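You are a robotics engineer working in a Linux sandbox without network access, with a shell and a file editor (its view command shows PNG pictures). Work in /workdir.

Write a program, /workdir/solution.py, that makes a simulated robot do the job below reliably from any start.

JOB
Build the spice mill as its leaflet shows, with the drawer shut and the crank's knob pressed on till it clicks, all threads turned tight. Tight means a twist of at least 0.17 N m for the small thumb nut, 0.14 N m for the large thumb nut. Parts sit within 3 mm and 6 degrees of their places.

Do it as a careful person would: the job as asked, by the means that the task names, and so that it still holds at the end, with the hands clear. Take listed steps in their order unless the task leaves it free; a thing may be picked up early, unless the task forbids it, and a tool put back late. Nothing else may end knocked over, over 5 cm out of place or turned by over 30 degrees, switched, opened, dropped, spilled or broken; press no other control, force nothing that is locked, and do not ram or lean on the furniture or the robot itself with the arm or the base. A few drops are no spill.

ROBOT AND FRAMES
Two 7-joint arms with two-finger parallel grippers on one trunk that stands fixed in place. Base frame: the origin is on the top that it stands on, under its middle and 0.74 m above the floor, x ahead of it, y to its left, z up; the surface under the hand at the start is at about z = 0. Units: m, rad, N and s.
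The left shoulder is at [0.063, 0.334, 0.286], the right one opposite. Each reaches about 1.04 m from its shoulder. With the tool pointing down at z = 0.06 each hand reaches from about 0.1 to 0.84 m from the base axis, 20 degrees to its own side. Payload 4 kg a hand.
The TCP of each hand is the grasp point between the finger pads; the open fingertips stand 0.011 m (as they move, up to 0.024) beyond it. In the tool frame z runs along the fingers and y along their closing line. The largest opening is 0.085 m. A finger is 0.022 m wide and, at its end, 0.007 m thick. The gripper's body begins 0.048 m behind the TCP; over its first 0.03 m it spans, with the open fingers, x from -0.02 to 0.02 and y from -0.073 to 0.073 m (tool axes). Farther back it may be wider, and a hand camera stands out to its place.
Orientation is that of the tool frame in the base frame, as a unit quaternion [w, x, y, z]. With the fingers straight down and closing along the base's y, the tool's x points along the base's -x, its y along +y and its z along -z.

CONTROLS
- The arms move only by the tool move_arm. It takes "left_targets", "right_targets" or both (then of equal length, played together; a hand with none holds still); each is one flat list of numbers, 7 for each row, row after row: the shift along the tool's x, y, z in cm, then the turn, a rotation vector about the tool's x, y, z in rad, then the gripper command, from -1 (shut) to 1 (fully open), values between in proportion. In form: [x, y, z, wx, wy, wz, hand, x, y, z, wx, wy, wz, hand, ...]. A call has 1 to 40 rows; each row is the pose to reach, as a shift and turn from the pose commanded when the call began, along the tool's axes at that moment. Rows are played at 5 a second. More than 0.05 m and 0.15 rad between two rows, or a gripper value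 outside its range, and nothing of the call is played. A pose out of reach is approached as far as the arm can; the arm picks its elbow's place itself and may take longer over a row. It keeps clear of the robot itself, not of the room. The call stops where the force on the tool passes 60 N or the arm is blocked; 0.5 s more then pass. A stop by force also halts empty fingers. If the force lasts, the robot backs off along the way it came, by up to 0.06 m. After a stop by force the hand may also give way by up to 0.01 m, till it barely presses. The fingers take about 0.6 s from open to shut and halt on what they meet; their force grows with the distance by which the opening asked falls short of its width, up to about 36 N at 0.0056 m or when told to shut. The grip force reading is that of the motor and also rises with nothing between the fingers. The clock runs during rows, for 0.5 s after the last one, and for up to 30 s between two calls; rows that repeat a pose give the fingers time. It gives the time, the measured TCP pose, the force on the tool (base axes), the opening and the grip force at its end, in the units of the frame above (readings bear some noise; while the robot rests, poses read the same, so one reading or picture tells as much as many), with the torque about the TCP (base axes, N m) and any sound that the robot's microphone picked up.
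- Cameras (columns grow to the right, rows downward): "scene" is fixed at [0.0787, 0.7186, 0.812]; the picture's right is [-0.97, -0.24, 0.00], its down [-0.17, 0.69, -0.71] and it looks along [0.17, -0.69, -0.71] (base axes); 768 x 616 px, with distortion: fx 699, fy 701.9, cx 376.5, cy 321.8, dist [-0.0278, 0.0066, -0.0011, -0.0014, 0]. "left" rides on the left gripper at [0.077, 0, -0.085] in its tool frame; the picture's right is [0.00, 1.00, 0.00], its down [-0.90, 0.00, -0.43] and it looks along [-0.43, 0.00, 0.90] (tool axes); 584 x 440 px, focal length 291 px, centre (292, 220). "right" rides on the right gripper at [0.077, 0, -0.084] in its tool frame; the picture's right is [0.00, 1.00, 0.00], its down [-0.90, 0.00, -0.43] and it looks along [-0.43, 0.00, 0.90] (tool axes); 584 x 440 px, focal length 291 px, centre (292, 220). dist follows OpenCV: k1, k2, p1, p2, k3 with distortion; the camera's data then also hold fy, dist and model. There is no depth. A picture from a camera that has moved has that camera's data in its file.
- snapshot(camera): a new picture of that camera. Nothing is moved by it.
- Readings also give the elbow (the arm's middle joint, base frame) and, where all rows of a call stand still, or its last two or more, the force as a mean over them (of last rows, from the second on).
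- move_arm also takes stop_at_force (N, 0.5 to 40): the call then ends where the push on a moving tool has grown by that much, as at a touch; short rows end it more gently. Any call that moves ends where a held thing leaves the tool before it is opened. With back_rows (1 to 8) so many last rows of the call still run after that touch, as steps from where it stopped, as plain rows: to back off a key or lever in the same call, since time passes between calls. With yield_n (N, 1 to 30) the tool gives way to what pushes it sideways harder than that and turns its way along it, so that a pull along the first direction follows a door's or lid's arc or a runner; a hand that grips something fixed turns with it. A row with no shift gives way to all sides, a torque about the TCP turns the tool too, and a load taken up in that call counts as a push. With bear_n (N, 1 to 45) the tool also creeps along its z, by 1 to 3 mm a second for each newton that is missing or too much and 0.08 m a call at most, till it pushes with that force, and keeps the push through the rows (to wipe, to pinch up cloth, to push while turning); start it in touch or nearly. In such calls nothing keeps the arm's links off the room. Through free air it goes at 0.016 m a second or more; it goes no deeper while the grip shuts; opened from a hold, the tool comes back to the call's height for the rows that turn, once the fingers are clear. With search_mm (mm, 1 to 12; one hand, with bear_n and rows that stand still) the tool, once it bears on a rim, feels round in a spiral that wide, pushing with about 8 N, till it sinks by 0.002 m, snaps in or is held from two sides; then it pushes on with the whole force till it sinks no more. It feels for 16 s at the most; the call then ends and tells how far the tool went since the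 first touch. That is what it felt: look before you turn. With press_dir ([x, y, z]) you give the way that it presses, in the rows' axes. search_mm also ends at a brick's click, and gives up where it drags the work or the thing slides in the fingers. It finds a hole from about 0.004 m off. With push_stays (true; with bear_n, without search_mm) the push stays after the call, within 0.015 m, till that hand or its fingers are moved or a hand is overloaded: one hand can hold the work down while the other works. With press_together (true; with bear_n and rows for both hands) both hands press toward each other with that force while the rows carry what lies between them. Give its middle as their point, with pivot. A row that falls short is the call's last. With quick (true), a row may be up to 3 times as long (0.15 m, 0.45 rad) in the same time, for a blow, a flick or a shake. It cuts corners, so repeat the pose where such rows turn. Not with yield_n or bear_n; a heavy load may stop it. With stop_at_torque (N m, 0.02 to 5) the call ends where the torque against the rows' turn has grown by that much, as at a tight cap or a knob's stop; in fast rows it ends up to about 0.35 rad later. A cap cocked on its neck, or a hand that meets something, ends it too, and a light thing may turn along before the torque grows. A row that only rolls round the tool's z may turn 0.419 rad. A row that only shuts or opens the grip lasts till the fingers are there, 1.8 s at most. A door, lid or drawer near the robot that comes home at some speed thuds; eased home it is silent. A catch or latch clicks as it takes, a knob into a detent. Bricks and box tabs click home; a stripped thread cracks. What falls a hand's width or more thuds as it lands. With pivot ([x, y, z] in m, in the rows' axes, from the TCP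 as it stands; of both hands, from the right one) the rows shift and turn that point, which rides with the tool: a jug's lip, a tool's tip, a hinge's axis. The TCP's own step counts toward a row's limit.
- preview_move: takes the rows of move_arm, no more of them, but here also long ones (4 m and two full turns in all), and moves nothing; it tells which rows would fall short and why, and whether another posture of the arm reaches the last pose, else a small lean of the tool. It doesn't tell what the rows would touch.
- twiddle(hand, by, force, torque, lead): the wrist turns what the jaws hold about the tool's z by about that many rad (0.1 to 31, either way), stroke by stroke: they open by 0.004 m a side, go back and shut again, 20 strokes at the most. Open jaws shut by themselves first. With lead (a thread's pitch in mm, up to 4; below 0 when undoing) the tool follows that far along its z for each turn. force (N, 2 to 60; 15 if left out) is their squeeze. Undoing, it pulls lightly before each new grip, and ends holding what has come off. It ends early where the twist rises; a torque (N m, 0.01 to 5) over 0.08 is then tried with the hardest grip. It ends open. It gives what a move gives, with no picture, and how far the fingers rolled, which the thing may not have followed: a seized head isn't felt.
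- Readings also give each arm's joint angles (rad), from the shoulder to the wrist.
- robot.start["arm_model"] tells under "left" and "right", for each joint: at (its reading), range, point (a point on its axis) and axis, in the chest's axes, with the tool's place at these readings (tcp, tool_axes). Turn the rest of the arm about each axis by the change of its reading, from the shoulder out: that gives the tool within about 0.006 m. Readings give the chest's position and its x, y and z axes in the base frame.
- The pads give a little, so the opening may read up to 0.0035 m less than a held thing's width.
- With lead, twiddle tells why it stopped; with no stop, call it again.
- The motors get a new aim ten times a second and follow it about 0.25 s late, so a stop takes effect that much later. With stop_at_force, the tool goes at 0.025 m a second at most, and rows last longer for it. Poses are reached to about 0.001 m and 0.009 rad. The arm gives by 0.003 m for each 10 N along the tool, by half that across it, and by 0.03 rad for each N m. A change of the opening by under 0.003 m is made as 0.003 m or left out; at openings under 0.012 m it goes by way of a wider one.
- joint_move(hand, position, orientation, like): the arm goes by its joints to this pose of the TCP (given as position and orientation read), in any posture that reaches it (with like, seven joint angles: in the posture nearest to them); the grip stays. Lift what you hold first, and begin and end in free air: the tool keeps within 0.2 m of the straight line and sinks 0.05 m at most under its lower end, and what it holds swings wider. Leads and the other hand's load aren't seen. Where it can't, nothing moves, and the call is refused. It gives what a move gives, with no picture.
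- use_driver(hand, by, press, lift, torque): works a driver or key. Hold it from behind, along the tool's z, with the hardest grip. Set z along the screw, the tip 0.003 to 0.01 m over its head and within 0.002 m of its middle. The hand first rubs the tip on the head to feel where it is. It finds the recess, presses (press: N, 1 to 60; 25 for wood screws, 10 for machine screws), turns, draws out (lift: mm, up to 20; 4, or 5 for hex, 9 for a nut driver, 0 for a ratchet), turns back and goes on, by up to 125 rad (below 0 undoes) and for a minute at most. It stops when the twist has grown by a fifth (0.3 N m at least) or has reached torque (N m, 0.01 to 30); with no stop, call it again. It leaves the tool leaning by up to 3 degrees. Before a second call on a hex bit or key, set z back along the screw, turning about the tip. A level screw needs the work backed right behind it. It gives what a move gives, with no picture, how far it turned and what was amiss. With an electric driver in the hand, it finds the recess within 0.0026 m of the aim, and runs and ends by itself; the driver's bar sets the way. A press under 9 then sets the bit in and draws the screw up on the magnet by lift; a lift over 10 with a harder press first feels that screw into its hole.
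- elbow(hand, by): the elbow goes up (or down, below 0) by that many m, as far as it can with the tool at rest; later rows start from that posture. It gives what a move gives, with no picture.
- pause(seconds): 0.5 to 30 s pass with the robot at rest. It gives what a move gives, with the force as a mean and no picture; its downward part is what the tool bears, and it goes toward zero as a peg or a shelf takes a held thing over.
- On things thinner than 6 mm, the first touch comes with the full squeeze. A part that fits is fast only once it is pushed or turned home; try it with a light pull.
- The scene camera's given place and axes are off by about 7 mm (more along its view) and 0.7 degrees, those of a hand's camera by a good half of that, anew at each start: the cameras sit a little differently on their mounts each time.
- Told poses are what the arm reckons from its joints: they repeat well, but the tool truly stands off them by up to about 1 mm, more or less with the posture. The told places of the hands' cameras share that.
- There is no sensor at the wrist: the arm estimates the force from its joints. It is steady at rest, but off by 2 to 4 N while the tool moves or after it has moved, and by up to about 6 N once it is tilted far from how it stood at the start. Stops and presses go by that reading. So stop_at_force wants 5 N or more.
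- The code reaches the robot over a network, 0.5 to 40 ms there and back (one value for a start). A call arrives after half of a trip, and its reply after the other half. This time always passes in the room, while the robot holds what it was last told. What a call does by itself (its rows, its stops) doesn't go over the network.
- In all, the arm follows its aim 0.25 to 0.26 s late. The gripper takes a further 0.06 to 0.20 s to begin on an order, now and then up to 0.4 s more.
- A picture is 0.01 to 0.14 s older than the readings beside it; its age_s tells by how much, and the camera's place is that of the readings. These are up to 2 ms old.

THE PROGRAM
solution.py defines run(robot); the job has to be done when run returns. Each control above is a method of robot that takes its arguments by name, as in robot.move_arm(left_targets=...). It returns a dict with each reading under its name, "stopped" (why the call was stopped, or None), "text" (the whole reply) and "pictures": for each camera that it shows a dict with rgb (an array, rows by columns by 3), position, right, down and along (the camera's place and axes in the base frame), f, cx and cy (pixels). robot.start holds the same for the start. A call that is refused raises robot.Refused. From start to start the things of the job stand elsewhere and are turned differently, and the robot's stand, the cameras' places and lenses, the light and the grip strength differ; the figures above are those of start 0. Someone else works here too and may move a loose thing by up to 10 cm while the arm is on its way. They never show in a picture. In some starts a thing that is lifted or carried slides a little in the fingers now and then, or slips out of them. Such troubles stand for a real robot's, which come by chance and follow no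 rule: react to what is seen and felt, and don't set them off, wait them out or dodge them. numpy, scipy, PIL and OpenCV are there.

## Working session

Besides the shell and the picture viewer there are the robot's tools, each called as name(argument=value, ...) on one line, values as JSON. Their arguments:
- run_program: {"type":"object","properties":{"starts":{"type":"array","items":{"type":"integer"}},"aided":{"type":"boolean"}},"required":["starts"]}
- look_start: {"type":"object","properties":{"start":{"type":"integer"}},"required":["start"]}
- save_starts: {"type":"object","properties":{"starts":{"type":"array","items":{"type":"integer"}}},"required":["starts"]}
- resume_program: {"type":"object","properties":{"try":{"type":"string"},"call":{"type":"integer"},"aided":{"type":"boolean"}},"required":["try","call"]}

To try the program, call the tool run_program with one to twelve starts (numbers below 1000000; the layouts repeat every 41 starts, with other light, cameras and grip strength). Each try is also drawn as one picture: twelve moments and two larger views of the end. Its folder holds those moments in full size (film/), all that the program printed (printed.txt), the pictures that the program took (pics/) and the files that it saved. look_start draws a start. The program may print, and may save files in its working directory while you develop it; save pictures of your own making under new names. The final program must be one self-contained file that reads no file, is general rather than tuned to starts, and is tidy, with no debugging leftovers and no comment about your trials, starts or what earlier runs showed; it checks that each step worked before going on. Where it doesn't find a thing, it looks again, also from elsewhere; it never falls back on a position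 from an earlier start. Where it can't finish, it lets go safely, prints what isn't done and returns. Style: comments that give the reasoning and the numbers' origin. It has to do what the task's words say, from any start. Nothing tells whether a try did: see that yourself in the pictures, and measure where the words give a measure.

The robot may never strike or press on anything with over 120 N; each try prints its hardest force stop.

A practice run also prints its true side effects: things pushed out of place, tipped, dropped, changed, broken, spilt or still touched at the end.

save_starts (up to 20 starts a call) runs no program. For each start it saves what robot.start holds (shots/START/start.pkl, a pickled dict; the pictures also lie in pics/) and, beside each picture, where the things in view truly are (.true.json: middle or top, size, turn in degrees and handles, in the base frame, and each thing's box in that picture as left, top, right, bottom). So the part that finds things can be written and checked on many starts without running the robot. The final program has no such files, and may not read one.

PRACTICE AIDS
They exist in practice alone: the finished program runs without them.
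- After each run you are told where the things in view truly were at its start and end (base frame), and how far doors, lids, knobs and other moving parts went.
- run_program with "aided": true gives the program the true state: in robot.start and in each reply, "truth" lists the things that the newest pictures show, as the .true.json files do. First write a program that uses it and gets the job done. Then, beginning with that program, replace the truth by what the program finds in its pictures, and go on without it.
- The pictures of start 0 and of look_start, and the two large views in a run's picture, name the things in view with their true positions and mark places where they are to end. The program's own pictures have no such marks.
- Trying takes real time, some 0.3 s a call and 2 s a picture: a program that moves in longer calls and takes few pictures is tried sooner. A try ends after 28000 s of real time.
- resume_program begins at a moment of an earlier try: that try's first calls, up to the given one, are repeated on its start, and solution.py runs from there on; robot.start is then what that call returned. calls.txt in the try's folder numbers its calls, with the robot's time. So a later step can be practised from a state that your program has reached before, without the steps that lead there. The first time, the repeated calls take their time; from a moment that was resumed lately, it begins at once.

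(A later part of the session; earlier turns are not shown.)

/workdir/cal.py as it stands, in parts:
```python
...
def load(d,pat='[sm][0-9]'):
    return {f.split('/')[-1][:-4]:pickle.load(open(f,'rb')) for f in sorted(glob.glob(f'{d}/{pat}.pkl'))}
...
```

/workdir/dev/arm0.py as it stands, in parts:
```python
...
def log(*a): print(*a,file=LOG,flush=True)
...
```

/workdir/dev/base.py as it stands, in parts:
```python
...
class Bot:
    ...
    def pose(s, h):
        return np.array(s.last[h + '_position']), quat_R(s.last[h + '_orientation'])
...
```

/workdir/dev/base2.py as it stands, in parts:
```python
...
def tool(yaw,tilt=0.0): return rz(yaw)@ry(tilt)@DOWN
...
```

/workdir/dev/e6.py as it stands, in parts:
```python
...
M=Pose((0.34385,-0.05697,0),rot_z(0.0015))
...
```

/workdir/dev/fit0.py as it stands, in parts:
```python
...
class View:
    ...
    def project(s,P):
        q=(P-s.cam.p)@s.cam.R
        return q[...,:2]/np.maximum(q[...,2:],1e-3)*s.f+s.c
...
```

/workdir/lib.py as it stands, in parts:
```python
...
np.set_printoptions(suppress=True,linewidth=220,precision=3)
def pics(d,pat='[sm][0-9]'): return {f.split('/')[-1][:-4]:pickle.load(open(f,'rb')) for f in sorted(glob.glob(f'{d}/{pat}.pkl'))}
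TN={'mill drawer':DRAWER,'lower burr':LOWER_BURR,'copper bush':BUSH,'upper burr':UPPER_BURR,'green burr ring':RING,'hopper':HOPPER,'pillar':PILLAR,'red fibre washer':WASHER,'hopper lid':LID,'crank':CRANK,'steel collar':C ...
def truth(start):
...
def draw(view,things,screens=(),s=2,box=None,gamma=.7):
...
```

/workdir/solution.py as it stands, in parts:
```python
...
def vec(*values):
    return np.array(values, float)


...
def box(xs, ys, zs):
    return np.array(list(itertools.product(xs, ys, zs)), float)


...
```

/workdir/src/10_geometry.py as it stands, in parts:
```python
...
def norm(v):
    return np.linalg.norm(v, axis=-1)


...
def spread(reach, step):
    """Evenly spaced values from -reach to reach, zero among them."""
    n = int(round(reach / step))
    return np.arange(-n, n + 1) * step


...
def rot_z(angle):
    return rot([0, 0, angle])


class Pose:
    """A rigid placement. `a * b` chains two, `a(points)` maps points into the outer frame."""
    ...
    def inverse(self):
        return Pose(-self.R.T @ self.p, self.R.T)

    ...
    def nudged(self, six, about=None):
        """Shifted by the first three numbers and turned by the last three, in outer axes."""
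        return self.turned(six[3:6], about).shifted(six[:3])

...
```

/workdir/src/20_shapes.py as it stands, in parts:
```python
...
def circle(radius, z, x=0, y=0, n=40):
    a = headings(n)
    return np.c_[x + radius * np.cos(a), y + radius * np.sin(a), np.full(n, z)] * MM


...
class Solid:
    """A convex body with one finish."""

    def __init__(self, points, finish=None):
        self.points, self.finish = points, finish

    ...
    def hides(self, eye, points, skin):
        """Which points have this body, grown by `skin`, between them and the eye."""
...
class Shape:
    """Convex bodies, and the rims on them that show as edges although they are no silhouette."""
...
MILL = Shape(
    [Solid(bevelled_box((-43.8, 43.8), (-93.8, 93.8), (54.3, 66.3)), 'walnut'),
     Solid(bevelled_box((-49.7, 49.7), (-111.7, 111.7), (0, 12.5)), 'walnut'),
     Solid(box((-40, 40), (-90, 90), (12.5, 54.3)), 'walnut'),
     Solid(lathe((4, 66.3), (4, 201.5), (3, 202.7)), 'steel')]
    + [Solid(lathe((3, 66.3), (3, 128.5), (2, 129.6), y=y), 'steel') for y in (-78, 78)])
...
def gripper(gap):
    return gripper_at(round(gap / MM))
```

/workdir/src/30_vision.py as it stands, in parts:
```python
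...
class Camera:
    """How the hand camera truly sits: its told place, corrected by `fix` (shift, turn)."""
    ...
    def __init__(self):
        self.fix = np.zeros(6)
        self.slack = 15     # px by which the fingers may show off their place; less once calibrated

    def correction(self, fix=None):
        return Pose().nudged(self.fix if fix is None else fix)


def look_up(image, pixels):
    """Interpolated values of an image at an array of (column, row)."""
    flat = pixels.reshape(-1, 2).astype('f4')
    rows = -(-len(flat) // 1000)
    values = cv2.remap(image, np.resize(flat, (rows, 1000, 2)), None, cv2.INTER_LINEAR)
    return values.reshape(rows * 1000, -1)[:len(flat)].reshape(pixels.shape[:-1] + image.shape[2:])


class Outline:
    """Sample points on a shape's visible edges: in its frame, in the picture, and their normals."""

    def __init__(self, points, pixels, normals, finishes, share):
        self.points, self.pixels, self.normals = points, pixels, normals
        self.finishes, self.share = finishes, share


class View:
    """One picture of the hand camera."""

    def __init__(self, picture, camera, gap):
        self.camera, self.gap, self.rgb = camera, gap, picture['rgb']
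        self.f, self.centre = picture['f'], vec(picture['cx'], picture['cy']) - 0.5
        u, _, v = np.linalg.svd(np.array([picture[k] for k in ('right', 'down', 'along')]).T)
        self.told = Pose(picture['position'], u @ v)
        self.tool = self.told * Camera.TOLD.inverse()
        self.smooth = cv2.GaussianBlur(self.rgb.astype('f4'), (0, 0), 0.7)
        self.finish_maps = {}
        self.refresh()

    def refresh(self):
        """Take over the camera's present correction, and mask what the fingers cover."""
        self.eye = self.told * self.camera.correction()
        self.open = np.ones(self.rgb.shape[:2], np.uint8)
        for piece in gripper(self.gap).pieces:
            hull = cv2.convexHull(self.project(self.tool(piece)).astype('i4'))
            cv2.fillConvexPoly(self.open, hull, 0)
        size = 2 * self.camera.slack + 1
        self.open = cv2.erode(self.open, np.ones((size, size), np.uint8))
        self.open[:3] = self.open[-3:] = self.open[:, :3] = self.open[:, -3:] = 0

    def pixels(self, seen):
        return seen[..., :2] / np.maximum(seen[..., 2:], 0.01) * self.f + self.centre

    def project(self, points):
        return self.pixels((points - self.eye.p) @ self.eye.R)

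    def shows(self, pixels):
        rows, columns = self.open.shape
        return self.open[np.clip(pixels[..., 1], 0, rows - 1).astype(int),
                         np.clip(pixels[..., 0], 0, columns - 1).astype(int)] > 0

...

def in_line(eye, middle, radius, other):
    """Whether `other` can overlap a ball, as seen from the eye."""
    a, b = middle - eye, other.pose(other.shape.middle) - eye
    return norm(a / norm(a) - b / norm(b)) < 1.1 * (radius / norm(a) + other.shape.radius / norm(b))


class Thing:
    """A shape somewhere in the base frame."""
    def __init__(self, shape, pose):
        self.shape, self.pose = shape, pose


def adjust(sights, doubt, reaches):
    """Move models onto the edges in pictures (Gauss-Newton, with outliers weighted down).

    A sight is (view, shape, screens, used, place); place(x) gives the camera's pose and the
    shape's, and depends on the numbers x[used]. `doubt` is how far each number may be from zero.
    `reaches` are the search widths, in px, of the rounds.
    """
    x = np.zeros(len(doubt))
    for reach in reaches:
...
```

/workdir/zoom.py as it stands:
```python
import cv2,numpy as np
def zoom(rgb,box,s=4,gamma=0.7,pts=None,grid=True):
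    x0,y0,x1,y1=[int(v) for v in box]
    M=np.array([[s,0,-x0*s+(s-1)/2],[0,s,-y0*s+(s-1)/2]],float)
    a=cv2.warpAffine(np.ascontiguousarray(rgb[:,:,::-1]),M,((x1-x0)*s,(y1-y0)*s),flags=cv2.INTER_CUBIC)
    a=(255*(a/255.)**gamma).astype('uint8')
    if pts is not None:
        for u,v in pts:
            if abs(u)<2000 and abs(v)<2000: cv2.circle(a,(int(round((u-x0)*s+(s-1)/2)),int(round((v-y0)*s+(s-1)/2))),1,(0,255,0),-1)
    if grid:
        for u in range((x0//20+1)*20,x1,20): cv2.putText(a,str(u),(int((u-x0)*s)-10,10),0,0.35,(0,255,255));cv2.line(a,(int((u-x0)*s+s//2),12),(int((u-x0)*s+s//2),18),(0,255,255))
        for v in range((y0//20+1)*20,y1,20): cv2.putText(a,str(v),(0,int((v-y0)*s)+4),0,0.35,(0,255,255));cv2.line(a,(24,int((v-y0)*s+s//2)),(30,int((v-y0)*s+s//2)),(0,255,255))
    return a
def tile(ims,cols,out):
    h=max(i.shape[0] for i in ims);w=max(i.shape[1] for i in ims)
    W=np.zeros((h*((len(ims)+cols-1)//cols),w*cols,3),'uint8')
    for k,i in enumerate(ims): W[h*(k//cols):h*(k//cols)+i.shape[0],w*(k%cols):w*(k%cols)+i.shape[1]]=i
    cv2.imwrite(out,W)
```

```bash
cd /workdir; cat > t8.py <<'E'
exec(open('lib.py').read())
CAL=pickle.load(open('cal.pkl','rb'))
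def chroma(rgb):
    l=np.log(rgb+6.);return np.stack([l[...,0]-l[...,1],l[...,1]-l[...,2],l.mean(-1)],-1)
S={}
for s,c in CAL.items():
    cam=Camera();cam.fix=c[:6];cam.slack=2
    mill=Thing(MILL,Pose((c[6],c[7],0),rot_z(c[8])));T=truth(s)+[mill]
    Vs=[View(p,cam,0.085) for p in pics(f'runs/005_start{s}').values()]
    X,Y=np.meshgrid(np.arange(.1,.5,.005),c[7]+np.arange(-.3,.3,.005));G=np.c_[X.ravel(),Y.ravel(),0*X.ravel()]
    tabs=[]
    for V in Vs:
        px=V.project(G);px=px[V.shows(px)];tabs.append(np.median(chroma(look_up(V.smooth,px)),0))
    tabs=np.array(tabs);tab=np.median(tabs,0);print(s,tab,tabs.std(0),np.exp(tabs[:,2]).round())
    for V in Vs:
        lab=np.zeros((440,584),'i4');L=['']
        for t in sorted(T,key=lambda t:-norm(t.pose.p-V.eye.p)):
            for so in sorted(t.shape.solids,key=lambda so:so.points[:,2].max()):
                L.append((getattr(t.shape,'name','mill'),so.finish));cv2.fillConvexPoly(lab,cv2.convexHull(V.project(t.pose(so.points)).round().astype('i4')),len(L)-1)
        C=chroma(V.smooth)-tab
        for i in range(1,len(L)):
            m=cv2.erode((lab==i).astype('u1')*V.open,np.ones((5,5),'u1'))>0
            if m.sum()>10: S.setdefault(L[i],[]).append(C[m][np.random.choice(m.sum(),100)])
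for k,v in sorted(S.items(),key=lambda x:x[0][::-1]):
    v=np.vstack(v);print('%-30s'%(k,),*[np.percentile(v[:,j],[5,25,50,75,95]).round(2) for j in range(3)])
cols=dict(steel=(200,200,200),copper=(0,128,255),green=(0,255,0),red=(0,0,255),brass=(0,255,255),black=(255,0,0),wood=(255,255,0),walnut=(255,0,255))
im=np.zeros((700,1500,3),'u1')
for k,v in S.items():
    v=np.vstack(v);v=v[np.random.choice(len(v),600)]
    for a in v:
        cv2.circle(im,(int(200+a[0]*350),int(550-a[1]*300)),1,cols[k[1]],-1);cv2.circle(im,(int(950+a[0]*350),int(200-a[2]*200)),1,cols[k[1]],-1)
cv2.imwrite('v/a.png',im)
E
python3 t8.py
```

```text
0 [0.106 0.132 4.553] [0.007 0.004 0.087] [ 95. 105.  95.  90.  84. 102.  95.  90.  82.  80. 101. 102. 102.]
5 [0.131 0.169 4.672] [0.004 0.003 0.073] [107. 114. 106. 107.  98. 117. 109.  94. 101. 100. 116. 120. 114.]
7 [0.075 0.129 4.814] [0.009 0.005 0.086] [126. 136. 121. 137. 113. 123. 135. 100. 111. 121. 124. 115. 126.]
16 [0.111 0.181 4.932] [0.01  0.009 0.141] [148. 137. 147. 124. 118. 142. 139.  93. 112. 123. 153. 141. 155.]
17 [0.075 0.174 4.817] [0.015 0.01  0.132] [124. 145. 112. 125. 106. 124. 110.  91. 111. 114. 139. 149. 126.]
22 [0.08  0.206 4.642] [0.004 0.004 0.099] [104. 108.  95. 100.  86. 107. 109.  78.  94.  89. 104. 107. 105.]
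('crank', 'black')             [-0.03 -0.01  0.01  0.03  0.07] [-0.05 -0.03 -0.02  0.    0.06] [-2.18 -1.13 -0.89 -0.65 -0.33]
('hopper', 'black')            [0.01 0.03 0.05 0.07 0.12] [-0.03 -0.    0.02  0.04  0.09] [-1.8  -1.44 -1.25 -1.07 -0.82]
('drawer', 'brass')            [0.17 0.24 0.32 0.38 0.45] [0.51 0.75 1.05 1.31 1.56] [-1.28 -1.09 -0.89 -0.66 -0.18]
('hopper', 'brass')            [-0.02  0.27  0.42  0.49  0.6 ] [-0.01  0.97  1.32  1.65  2.07] [-1.6  -1.31 -1.09 -0.76  0.15]
('large thumb nut', 'brass')   [-0.05  0.2   0.27  0.33  0.42] [0.34 0.84 1.03 1.2  1.39] [-1.63 -1.01 -0.6  -0.    0.43]
('small thumb nut', 'brass')   [0.16 0.28 0.35 0.41 0.5 ] [0.6  0.91 1.12 1.29 1.49] [-1.45 -1.1  -0.94 -0.73 -0.06]
('copper bush', 'copper')      [0.18 0.41 0.52 0.62 0.88] [0.17 0.36 0.46 0.59 0.8 ] [-1.7  -1.08 -0.71 -0.21  0.24]
('burr ring', 'green')         [-0.57 -0.4  -0.24 -0.07 -0.02] [-0.02  0.1   0.21  0.28  0.38] [-2.01 -1.46 -0.99 -0.67 -0.31]
('washer', 'red')              [0.74 0.89 0.95 1.   1.16] [0.09 0.15 0.2  0.24 0.3 ] [-1.51 -0.98 -0.79 -0.64 -0.5 ]
('collar', 'steel')            [-0.08 -0.04  0.    0.06  0.14] [-0.13 -0.06 -0.02  0.03  0.08] [-0.93 -0.38  0.07  0.52  0.71]
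('crank', 'steel')             [-0.05 -0.01  0.01  0.04  0.11] [-0.09 -0.02 -0.    0.02  0.08] [-1.5  -0.8  -0.44 -0.18  0.42]
('lower burr', 'steel')        [-0.04 -0.02 -0.01  0.02  0.08] [-0.07 -0.06 -0.05 -0.02  0.02] [-1.14 -0.78 -0.38  0.04  0.23]
('mill', 'steel')              [-0.02  0.05  0.18  0.36  0.46] [-0.05  0.02  0.1   0.28  0.47] [-1.35 -1.   -0.64 -0.27  0.34]
('pillar', 'steel')            [-0.07 -0.01  0.    0.05  0.17] [-0.12 -0.02  0.    0.03  0.1 ] [-1.09 -0.5  -0.3  -0.06  0.68]
('upper burr', 'steel')        [-0.03 -0.01  0.01  0.06  0.17] [-0.07 -0.03 -0.01  0.02  0.08] [-1.35 -0.83 -0.51 -0.28 -0.03]
('mill', 'walnut')             [0.02 0.27 0.35 0.41 0.5 ] [0.01 0.15 0.26 0.34 0.46] [-1.9  -1.09 -0.78 -0.58 -0.09]
('drawer', 'wood')             [0.2  0.25 0.28 0.32 0.48] [0.27 0.37 0.43 0.5  0.78] [-1.47 -0.89 -0.62 -0.29  0.  ]
('lid', 'wood')                [0.2  0.25 0.28 0.31 0.38] [0.25 0.37 0.42 0.48 0.59] [-1.4  -0.55 -0.31 -0.15  0.02]
```

View /workdir/v/a.png

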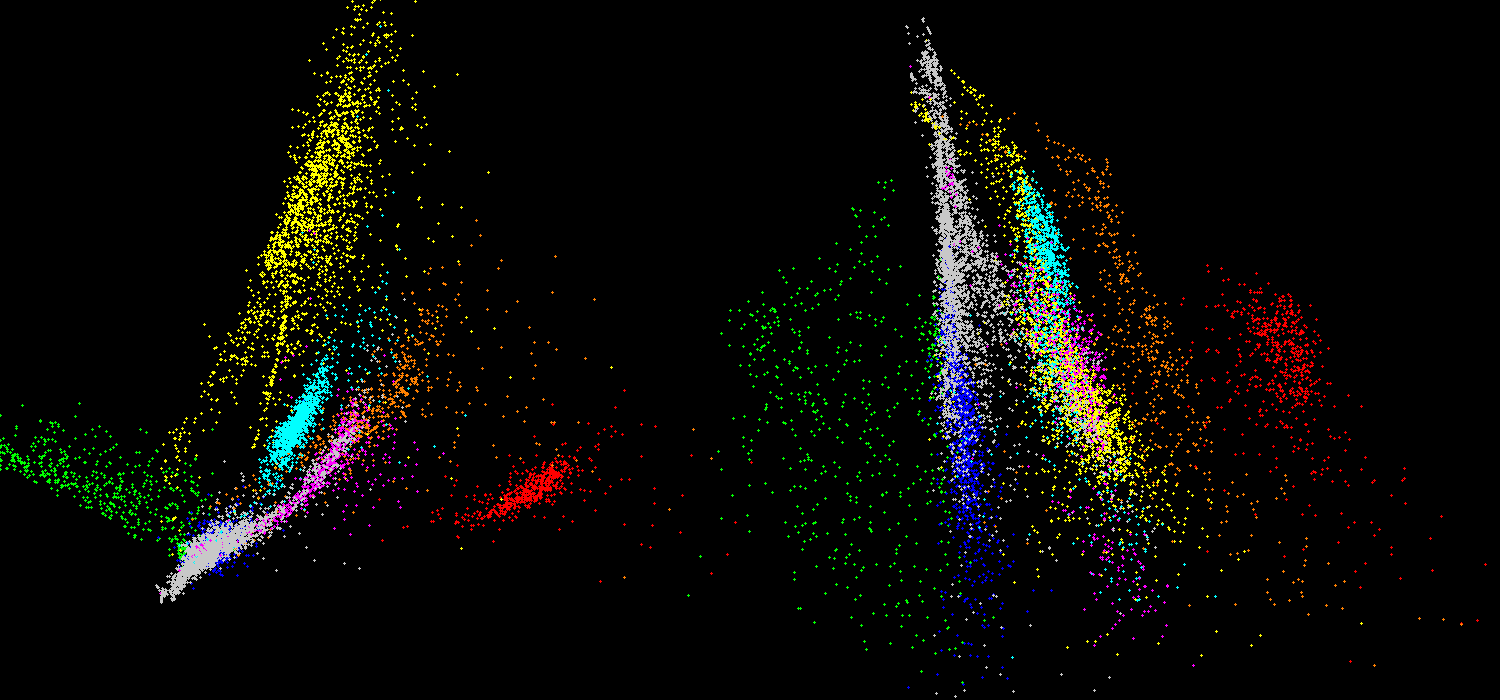

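```bash
cd /workdir
python3 - <<'E'
import re
s=open('src/30_vision.py').read()
s=s.replace('''        self.slack = 15     # px by which the fingers may show off their place; less once calibrated
''','''        self.slack = 15     # px by which the fingers may show off their place; less once calibrated
        self.table = None   # the bare table's tint in this light; colours are judged against it
''')
s=s.replace('''def look_up(image, pixels):''','''def tint(rgb):
    """Log ratios red to green and green to blue, which shade hardly changes, and log brightness."""
    level = np.log(rgb + 6)
    return np.dstack([level[..., 0] - level[..., 1], level[..., 1] - level[..., 2], level.mean(2)])


# Hue (degrees), its tolerance and the least saturation of each finish, in the plane of the two
# ratios with the table at zero. Measured on the parts; steel and black have no hue.
HUES = {'red': (12, 12, 0.6), 'walnut': (36, 16, 0.15), 'copper': (42, 13, 0.3),
        'wood': (57, 10, 0.25), 'brass': (78, 17, 0.45), 'green': (140, 40, 0.08)}


def look_up(image, pixels):''')
a=s.index('class Outline:');b=s.index('def in_line')
s=s[:a]+'''class Outline:
    """Sample points on a shape's visible edges: in its frame, in the picture, and their normals."""

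    def __init__(self, points, pixels, normals, finishes, share=1.0):
        self.points, self.pixels, self.normals = points, pixels, normals
        self.finishes, self.share = finishes, share

    def only(self, keep):
        return Outline(self.points[keep], self.pixels[keep], self.normals[keep],
                       self.finishes[keep], keep.mean() if keep.size else 0.0)


class View:
    """One picture of the hand camera."""

    def __init__(self, picture, camera, gap):
        self.camera, self.gap = camera, gap
        self.f, self.centre = picture['f'], vec(picture['cx'], picture['cy']) - 0.5
        u, _, v = np.linalg.svd(np.array([picture[k] for k in ('right', 'down', 'along')]).T)
        self.told = Pose(picture['position'], u @ v)
        self.tool = self.told * Camera.TOLD.inverse()
        self.smooth = cv2.GaussianBlur(picture['rgb'].astype('f4'), (0, 0), 0.7)
        self.refresh()

    def refresh(self):
        """Take over the camera's present correction, and mask what the fingers cover."""
        self.eye = self.told * self.camera.correction()
        self.open = np.ones(self.smooth.shape[:2], np.uint8)
        self.open[:2] = self.open[-2:] = self.open[:, :2] = self.open[:, -2:] = 0
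        fingers = [self.tool(piece) for piece in gripper(self.gap).pieces]
        self.open = self.without(fingers, self.camera.slack)

    def without(self, bodies, slack):
        """The open part of the picture, less these convex bodies and `slack` px round them."""
        covered = np.zeros_like(self.open)
        for points in bodies:
            seen = (points - self.eye.p) @ self.eye.R
            if seen[:, 2].max() > 0.01:
                hull = cv2.convexHull(self.pixels(seen).round().astype('i4'))
                cv2.fillConvexPoly(covered, hull, 1)
        return self.open * (1 - cv2.dilate(covered, disc(slack)))

    def pixels(self, seen):
        return seen[..., :2] / np.maximum(seen[..., 2:], 0.01) * self.f + self.centre

    def project(self, points):
        return self.pixels((points - self.eye.p) @ self.eye.R)

    def faces(self, point, radius):
        """Whether any of a ball can be in the picture."""
        seen = (point - self.eye.p) @ self.eye.R
        return (np.abs(seen[:2]) < seen[2] * self.centre / self.f + 1.4 * radius).all()

    def edges(self, shape, pose, eye=None, most=500):
        """The edges that `shape` would show at `pose` if nothing else were in the way."""
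        seen = (eye or self.eye).inverse() * pose
        loops = [solid.points[cv2.convexHull(self.pixels(seen(solid.points)).astype('f4'),
                                             returnPoints=False)[:, 0]]
                 for solid in shape.solids] + shape.rims
        finishes = [solid.finish for solid in shape.solids] + [''] * len(shape.rims)
        finishes = np.repeat(finishes, [len(loop) for loop in loops])
        starts, ends = np.vstack(loops), np.vstack([np.roll(loop, -1, 0) for loop in loops])
        along = self.pixels(seen(ends)) - self.pixels(seen(starts))
        lengths = norm(along) + 1e-9
        total = np.cumsum(lengths)
        marks = np.arange(0, total[-1], max(2.0, total[-1] / most))
        i = np.searchsorted(total, marks)
        points = ends[i] + (starts[i] - ends[i]) * ((total[i] - marks) / lengths[i])[:, None]
        own = np.ones(len(i), bool)
        for solid in shape.solids:
            own &= ~solid.hides(seen.inverse().p, points, -0.25 * MM)
        outward = along[i][:, ::-1] * (1, -1) / lengths[i, None]
        return Outline(points, self.pixels(seen(points)), outward, finishes[i]).only(own)

    def outline(self, shape, pose, screens=(), eye=None):
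        """Those edges, less what the fingers or the things in `screens` hide."""
        eye = eye or self.eye
        edges = self.edges(shape, pose, eye)
        keep = look_up(self.open, edges.pixels) > 0
        for other in screens:
            if in_line(eye.p, pose(shape.middle), shape.radius, other):
                into = other.pose.inverse()
                points = (into * pose)(edges.points)
                for solid in other.shape.solids:
                    keep[keep] = ~solid.hides(into(eye.p), points[keep], 0.8 * MM)
        return edges.only(keep)

    @cached_property
    def grain(self):
        """Edge directions as a doubled-angle field: length 1 on a clear edge, 0 on a plain face."""
        level = np.log(self.smooth + 30)
        dx, dy = (cv2.Sobel(level, -1, *order) / 8 for order in ((1, 0), (0, 1)))
        power = (dx * dx + dy * dy).sum(2)
        faint = max(6 * np.median(power), 0.03 ** 2)
        field = np.dstack([(dx * dx - dy * dy).sum(2), 2 * (dx * dy).sum(2)])
        return field / (power + faint)[..., None].astype('f4')

    @cached_property
    def soft_grain(self):
        return cv2.GaussianBlur(self.grain, (0, 0), 1.5)

    @cached_property
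    def colours(self):
        """For each finish, where the picture could show it; and where it shows bare table."""
        a, b, level = np.moveaxis(tint(self.smooth) - self.camera.table, -1, 0)
        hue, saturation = np.degrees(np.arctan2(b, a)), np.hypot(a, b)
        maps = {name: (np.abs(hue - middle) < tolerance) & (saturation > least)
                for name, (middle, tolerance, least) in HUES.items()}
        maps['steel'] = saturation < 0.2
        maps['black'] = (saturation < 0.2) & (level < -0.45)
        # Bare table is grey and smooth over a large area; a steel face is grey and smooth too, but
        # its edge cuts it off from the rest.
        plain = (saturation < 0.2) & (np.abs(level + 0.25) < 0.85) & (norm(self.soft_grain) < 0.3)
        plain = cv2.morphologyEx(plain.astype('u1'), cv2.MORPH_OPEN, disc(2))
        _, labels, sizes, _ = cv2.connectedComponentsWithStats(plain, connectivity=4)
        maps['table'] = (plain > 0) & (sizes[labels, cv2.CC_STAT_AREA] > 2500)
        return {name: where.astype('f4') for name, where in maps.items()}

    def agreement(self, outline, pixels, mask, grain):
        """How well an outline, drawn at `pixels` (any number of times), fits edges and colours.

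        Gives the fit, from 0 to 1, and the share of the outline that lies in `mask`.
        """
        nx, ny = outline.normals.T
        shown = look_up(mask, pixels).astype('f4')
        aligned = (look_up(grain, pixels) * np.c_[nx * nx - ny * ny, 2 * nx * ny]).sum(-1)
        coloured = np.zeros_like(shown)
        for finish in set(outline.finishes) - {''}:
            mine = outline.finishes == finish
            inside = pixels[..., mine, :] - 2.5 * outline.normals[mine]
            coloured[..., mine] = look_up(self.colours[finish], inside)
        edge = (shown * aligned).sum(-1) / (shown.sum(-1) + 1)
        colour = ((shown * coloured).sum(-1) + 1) / ((shown * (outline.finishes != '')).sum(-1) + 2)
        return np.maximum(edge, 0) * np.minimum(0.3 + colour, 1), shown.mean(-1)

    def edge_offsets(self, outline, reach):
        """Along each normal, how far off the best edge within `reach` px is, and how strong."""
        steps = spread(reach + 1, 0.5)
        across = outline.pixels[:, None] + outline.normals[:, None] * steps[:, None]
        profile = look_up(self.smooth, across)
        slope, steps = norm(profile[:, 2:] - profile[:, :-2]), steps[2:-2]
        before, here, after = slope[:, :-2], slope[:, 1:-1], slope[:, 2:]
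        merit = here * (here >= before) * (here >= after) * np.exp(-0.5 * (steps / reach) ** 2)
        best = np.arange(len(merit)), merit.argmax(1)
        a, b, c = before[best], here[best], after[best]
        between = np.clip(0.25 * (a - c) / np.minimum(a - 2 * b + c, -1e-6), -0.5, 0.5)
        return steps[best[1]] + between, merit[best]


'''+s[b:]
s=s.replace('''def look_up(image, pixels):
    """Interpolated values of an image at an array of (column, row)."""
    flat = pixels.reshape(-1, 2).astype('f4')
    rows = -(-len(flat) // 1000)
''','''def disc(radius):
    return cv2.getStructuringElement(cv2.MORPH_ELLIPSE, (2 * radius + 1,) * 2)


def look_up(image, pixels):
    """Interpolated values of an image at an array of (column, row); zero outside it."""
    flat = np.clip(pixels.reshape(-1, 2), -9, 9999).astype('f4')
    rows = len(flat) // 1000 + 1
''')
s=s.replace('''        self.shape, self.pose = shape, pose

''','''        self.shape, self.pose = shape, pose

    @property
    def middle(self):
        return self.pose(self.shape.middle)

    @property
    def bodies(self):
        return [self.pose(solid.points) for solid in self.shape.solids]

''')
s=s.replace("other.pose(other.shape.middle) - eye","other.middle - eye")
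s+='''

def freedoms(shifts=(), turns=()):
    """Ways in which a fit may move a thing; the length of each is how far it is expected to."""
    return np.array([np.r_[way, 0, 0, 0] for way in shifts] + [np.r_[0, 0, 0, way] for way in turns])


ON_TABLE = freedoms([(5 * MM, 0, 0), (0, 5 * MM, 0)], [(0, 0, 0.15)])


def fit(shape, pose, views, screens, free=ON_TABLE, reaches=(4, 3, 2, 1.5)):
    """The pose near `pose` at which the shape lies best on the edges in these pictures."""
    middle = pose(shape.middle)

    def placer(view):
        return lambda x: (view.eye, pose.nudged(x @ free, middle))

    sights = [(view, shape, screens, range(len(free)), placer(view))
              for view in views if view.faces(middle, shape.radius)]
    return pose.nudged(adjust(sights, np.ones(len(free)), reaches) @ free, middle)


def match(shape, pose, views, screens):
    """How well the pictures show the shape at `pose` (0 to 1), and how many times over they should."""
    total, shown = 0.0, 0.0
    for view in views:
        if view.faces(pose(shape.middle), shape.radius):
            outline = view.outline(shape, pose, screens)
            if len(outline.points) >= 8:
                quality, _ = view.agreement(outline, outline.pixels, view.open, view.grain)
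                total, shown = total + quality * outline.share, shown + outline.share
    return total / (shown + 0.05), shown


def scan(shape, pose, shifts, views, masks):
    """A quick, soft `match` of the shape at many small shifts from `pose`."""
    total, shown = np.zeros(len(shifts)), np.zeros(len(shifts))
    for view, mask in zip(views, masks):
        if view.faces(pose(shape.middle), shape.radius + norm(shifts).max()):
            edges = view.edges(shape, pose, most=120)
            pixels = view.project(pose(edges.points) + shifts[:, None])
            quality, share = view.agreement(edges, pixels, mask, view.soft_grain)
            total, shown = total + quality * share, shown + share
    return total / (shown + 0.4)


def level_shifts(reach, step):
    return np.array([(x, y, 0) for x in spread(reach, step) for y in spread(reach, step)])
'''
open('src/30_vision.py','w').write(s)
s=open('src/20_shapes.py').read()
s=s.replace("def __init__(self, points, finish=None):","def __init__(self, points, finish=''):")
open('src/20_shapes.py','w').write(s)
E
cat >> lib.py <<'E'
def mkview(p,cam,gap=None):
    V=View(p,cam,p.get('gap',0.085) if gap is None else gap);V.rgb=p['rgb'];return V
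CAL=pickle.load(open('/workdir/cal.pkl','rb'))
def tabletint(V):
    G=level_shifts(.2,.01)*(1,1.5,0)+(.3,-.1,0);px=V.project(G);px=px[look_up(V.open,px)>0]
    return np.median(look_up(tint(V.smooth),px),0)
def setup(s,pat='s[0-9]'):
    c=CAL[s];cam=Camera();cam.fix=c[:6];cam.slack=2
    Vs=[mkview(p,cam,0.085) for p in pics(f'/workdir/runs/005_start{s}',pat).values()];cam.table=tabletint(Vs[0])
    return cam,Vs,Thing(MILL,Pose((c[6],c[7],0),rot_z(c[8])))
E
cat > t9.py <<'E'
exec(open('lib.py').read())
ims=[]
for s,i in ((7,0),(7,3),(16,1),(16,6),(22,4),(17,5)):
    cam,Vs,mill=setup(s);V=Vs[i];a=V.rgb[:,:,::-1].copy();m=V.colours['table']>0
    a[m]=a[m]*0.6+(90,0,0);ims.append(a)
tile(ims,3,'v/a.png')
E
python3 t9.py
```

```text
(no output)
```

View /workdir/v/a.png

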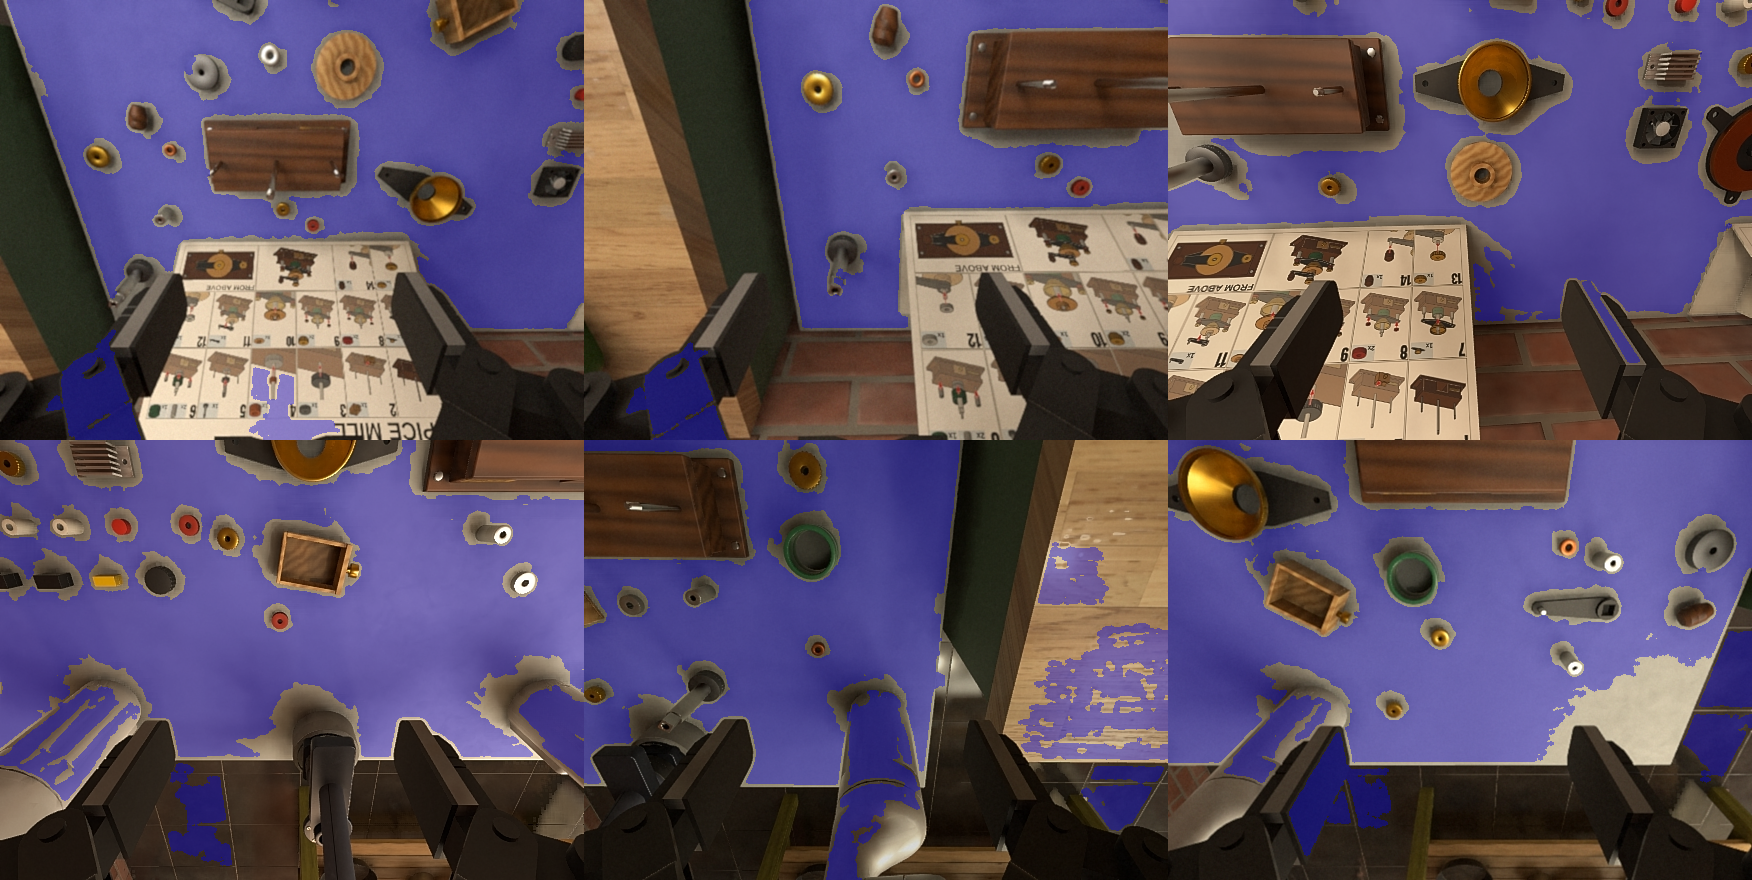

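```bash
cd /workdir; cat > t10.py <<'E'
exec(open('lib.py').read())
from scipy.ndimage import maximum_filter
def linescore(Vs,P,d):
    tot=0;w=0
    for V in Vs:
        px=V.project(P);t=V.project(P+d*.001)-px;t/=norm(t)[...,None]+1e-9
        m=look_up(V.open,px).astype('f4');g=look_up(V.grain,px)
        a=g[...,0]*(t[...,1]**2-t[...,0]**2)-g[...,1]*2*t[...,0]*t[...,1]
        tot=tot+(a*m).mean(-1);w=w+m.mean(-1)
    return tot/(w+.5)
ims=[]
for s in CAL:
    cam,Vs,mill=setup(s,'[sm][0-9]');M=mill.pose
    ys=np.arange(-.5,-.28,.001);zs=np.arange(-.01,.22,.001);xs=np.arange(-.1,.25,.02)
    P=np.stack(np.broadcast_arrays(xs[None,None],ys[None,:,None],zs[:,None,None]),-1)
    S=linescore(Vs,M(P),M.R[:,0]);pk=np.argwhere((S==maximum_filter(S,15))&(S>.4))
    print(s,M.p[:2],round(M.yaw,4),[(round(ys[j]*1e3),round(zs[i]*1e3),round(float(S[i,j]),2)) for i,j in sorted(pk,key=lambda k:-S[tuple(k)])[:6]])
    ims.append(cv2.resize((np.clip(S[::-1],0,1)*255).astype('u1'),None,fx=1.3,fy=1.3)[...,None].repeat(3,2))
    xs=np.arange(.1,.42,.001);zs=np.arange(-.01,.3,.001);ys=np.arange(-.15,.15,.02)
    P=np.stack(np.broadcast_arrays(xs[None,:,None],ys[None,None],zs[:,None,None]),-1)
    S=linescore(Vs,M(P),M.R[:,1]);pk=np.argwhere((S==maximum_filter(S,15))&(S>.4))
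    print('   ',[(round(xs[j]*1e3),round(zs[i]*1e3),round(float(S[i,j]),2)) for i,j in sorted(pk,key=lambda k:-S[tuple(k)])[:8]])
    ims.append((np.clip(S[::-1],0,1)*255).astype('u1')[...,None].repeat(3,2))
tile(ims,4,'v/a.png')
E
python3 t10.py
```

```text
0 [ 0.344 -0.057] 0.0015 [(-360, -1, 0.91), (-383, 130, 0.7), (-383, 170, 0.68), (-287, 213, 0.46)]
    [(181, 8, 0.61), (229, 90, 0.54), (278, 163, 0.52), (278, 261, 0.47), (314, 242, 0.42), (337, 229, 0.4)]
5 [ 0.345 -0.122] -0.0031 [(-294, 0, 0.75), (-317, 171, 0.68), (-318, 130, 0.65), (-294, 214, 0.51), (-288, 196, 0.51), (-302, 185, 0.45)]
    []
7 [ 0.395 -0.307] 0.0001 [(-361, -1, 0.9), (-385, 168, 0.64), (-384, 129, 0.63), (-282, 215, 0.46), (-432, 107, 0.46), (-363, 197, 0.46)]
    [(164, 7, 0.88), (255, 166, 0.7), (211, 91, 0.64), (142, 48, 0.55), (293, 244, 0.54), (345, 214, 0.54), (240, 179, 0.53), (174, 25, 0.51)]
16 [ 0.394 -0.207] -0.0019 [(-358, 1, 0.9), (-383, 128, 0.73), (-383, 169, 0.65), (-333, 207, 0.52), (-351, 25, 0.5), (-284, 212, 0.45)]
    [(188, 4, 0.9), (278, 165, 0.78), (235, 89, 0.76), (161, 46, 0.68), (320, 131, 0.62), (254, 184, 0.59), (355, 103, 0.54), (345, 111, 0.54)]
17 [ 0.395 -0.557] 0.0013 [(-360, 0, 0.89), (-383, 130, 0.68), (-383, 170, 0.63), (-484, 48, 0.53), (-411, 136, 0.5), (-427, 117, 0.48)]
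    [(188, 4, 0.82), (278, 165, 0.73), (234, 90, 0.68), (320, 132, 0.61), (191, 233, 0.56), (180, 242, 0.55), (345, 112, 0.55), (258, 181, 0.55)]
22 [ 0.345 -0.057] 0.0002 [(-360, -2, 0.88), (-384, 128, 0.7), (-383, 170, 0.65), (-285, 213, 0.45), (-406, 140, 0.41), (-413, 130, 0.41)]
    [(188, 4, 0.9), (235, 88, 0.75), (278, 165, 0.71), (323, 239, 0.68), (285, 260, 0.68), (258, 275, 0.68), (267, 270, 0.68), (294, 255, 0.67)]
```

```bash
cd /workdir; cat > t11.py <<'E'
exec(open('lib.py').read())
LEAF=Shape([Solid(np.vstack([box([0],(-210,210),[0]),box([150],(-210,210),[260]),box([150],(-210,210),[0])]))])
ims=[]
for s in (0,5,7):
    cam,Vs,mill=setup(s)
    L=Thing(LEAF,mill.pose*Pose((0.186,0,0)))
    for i in (0,2,3): ims.append(draw(Vs[i],[mill,L],s=1))
tile(ims,3,'v/a.png')
E
python3 t11.py
```

```text
(no output)
```

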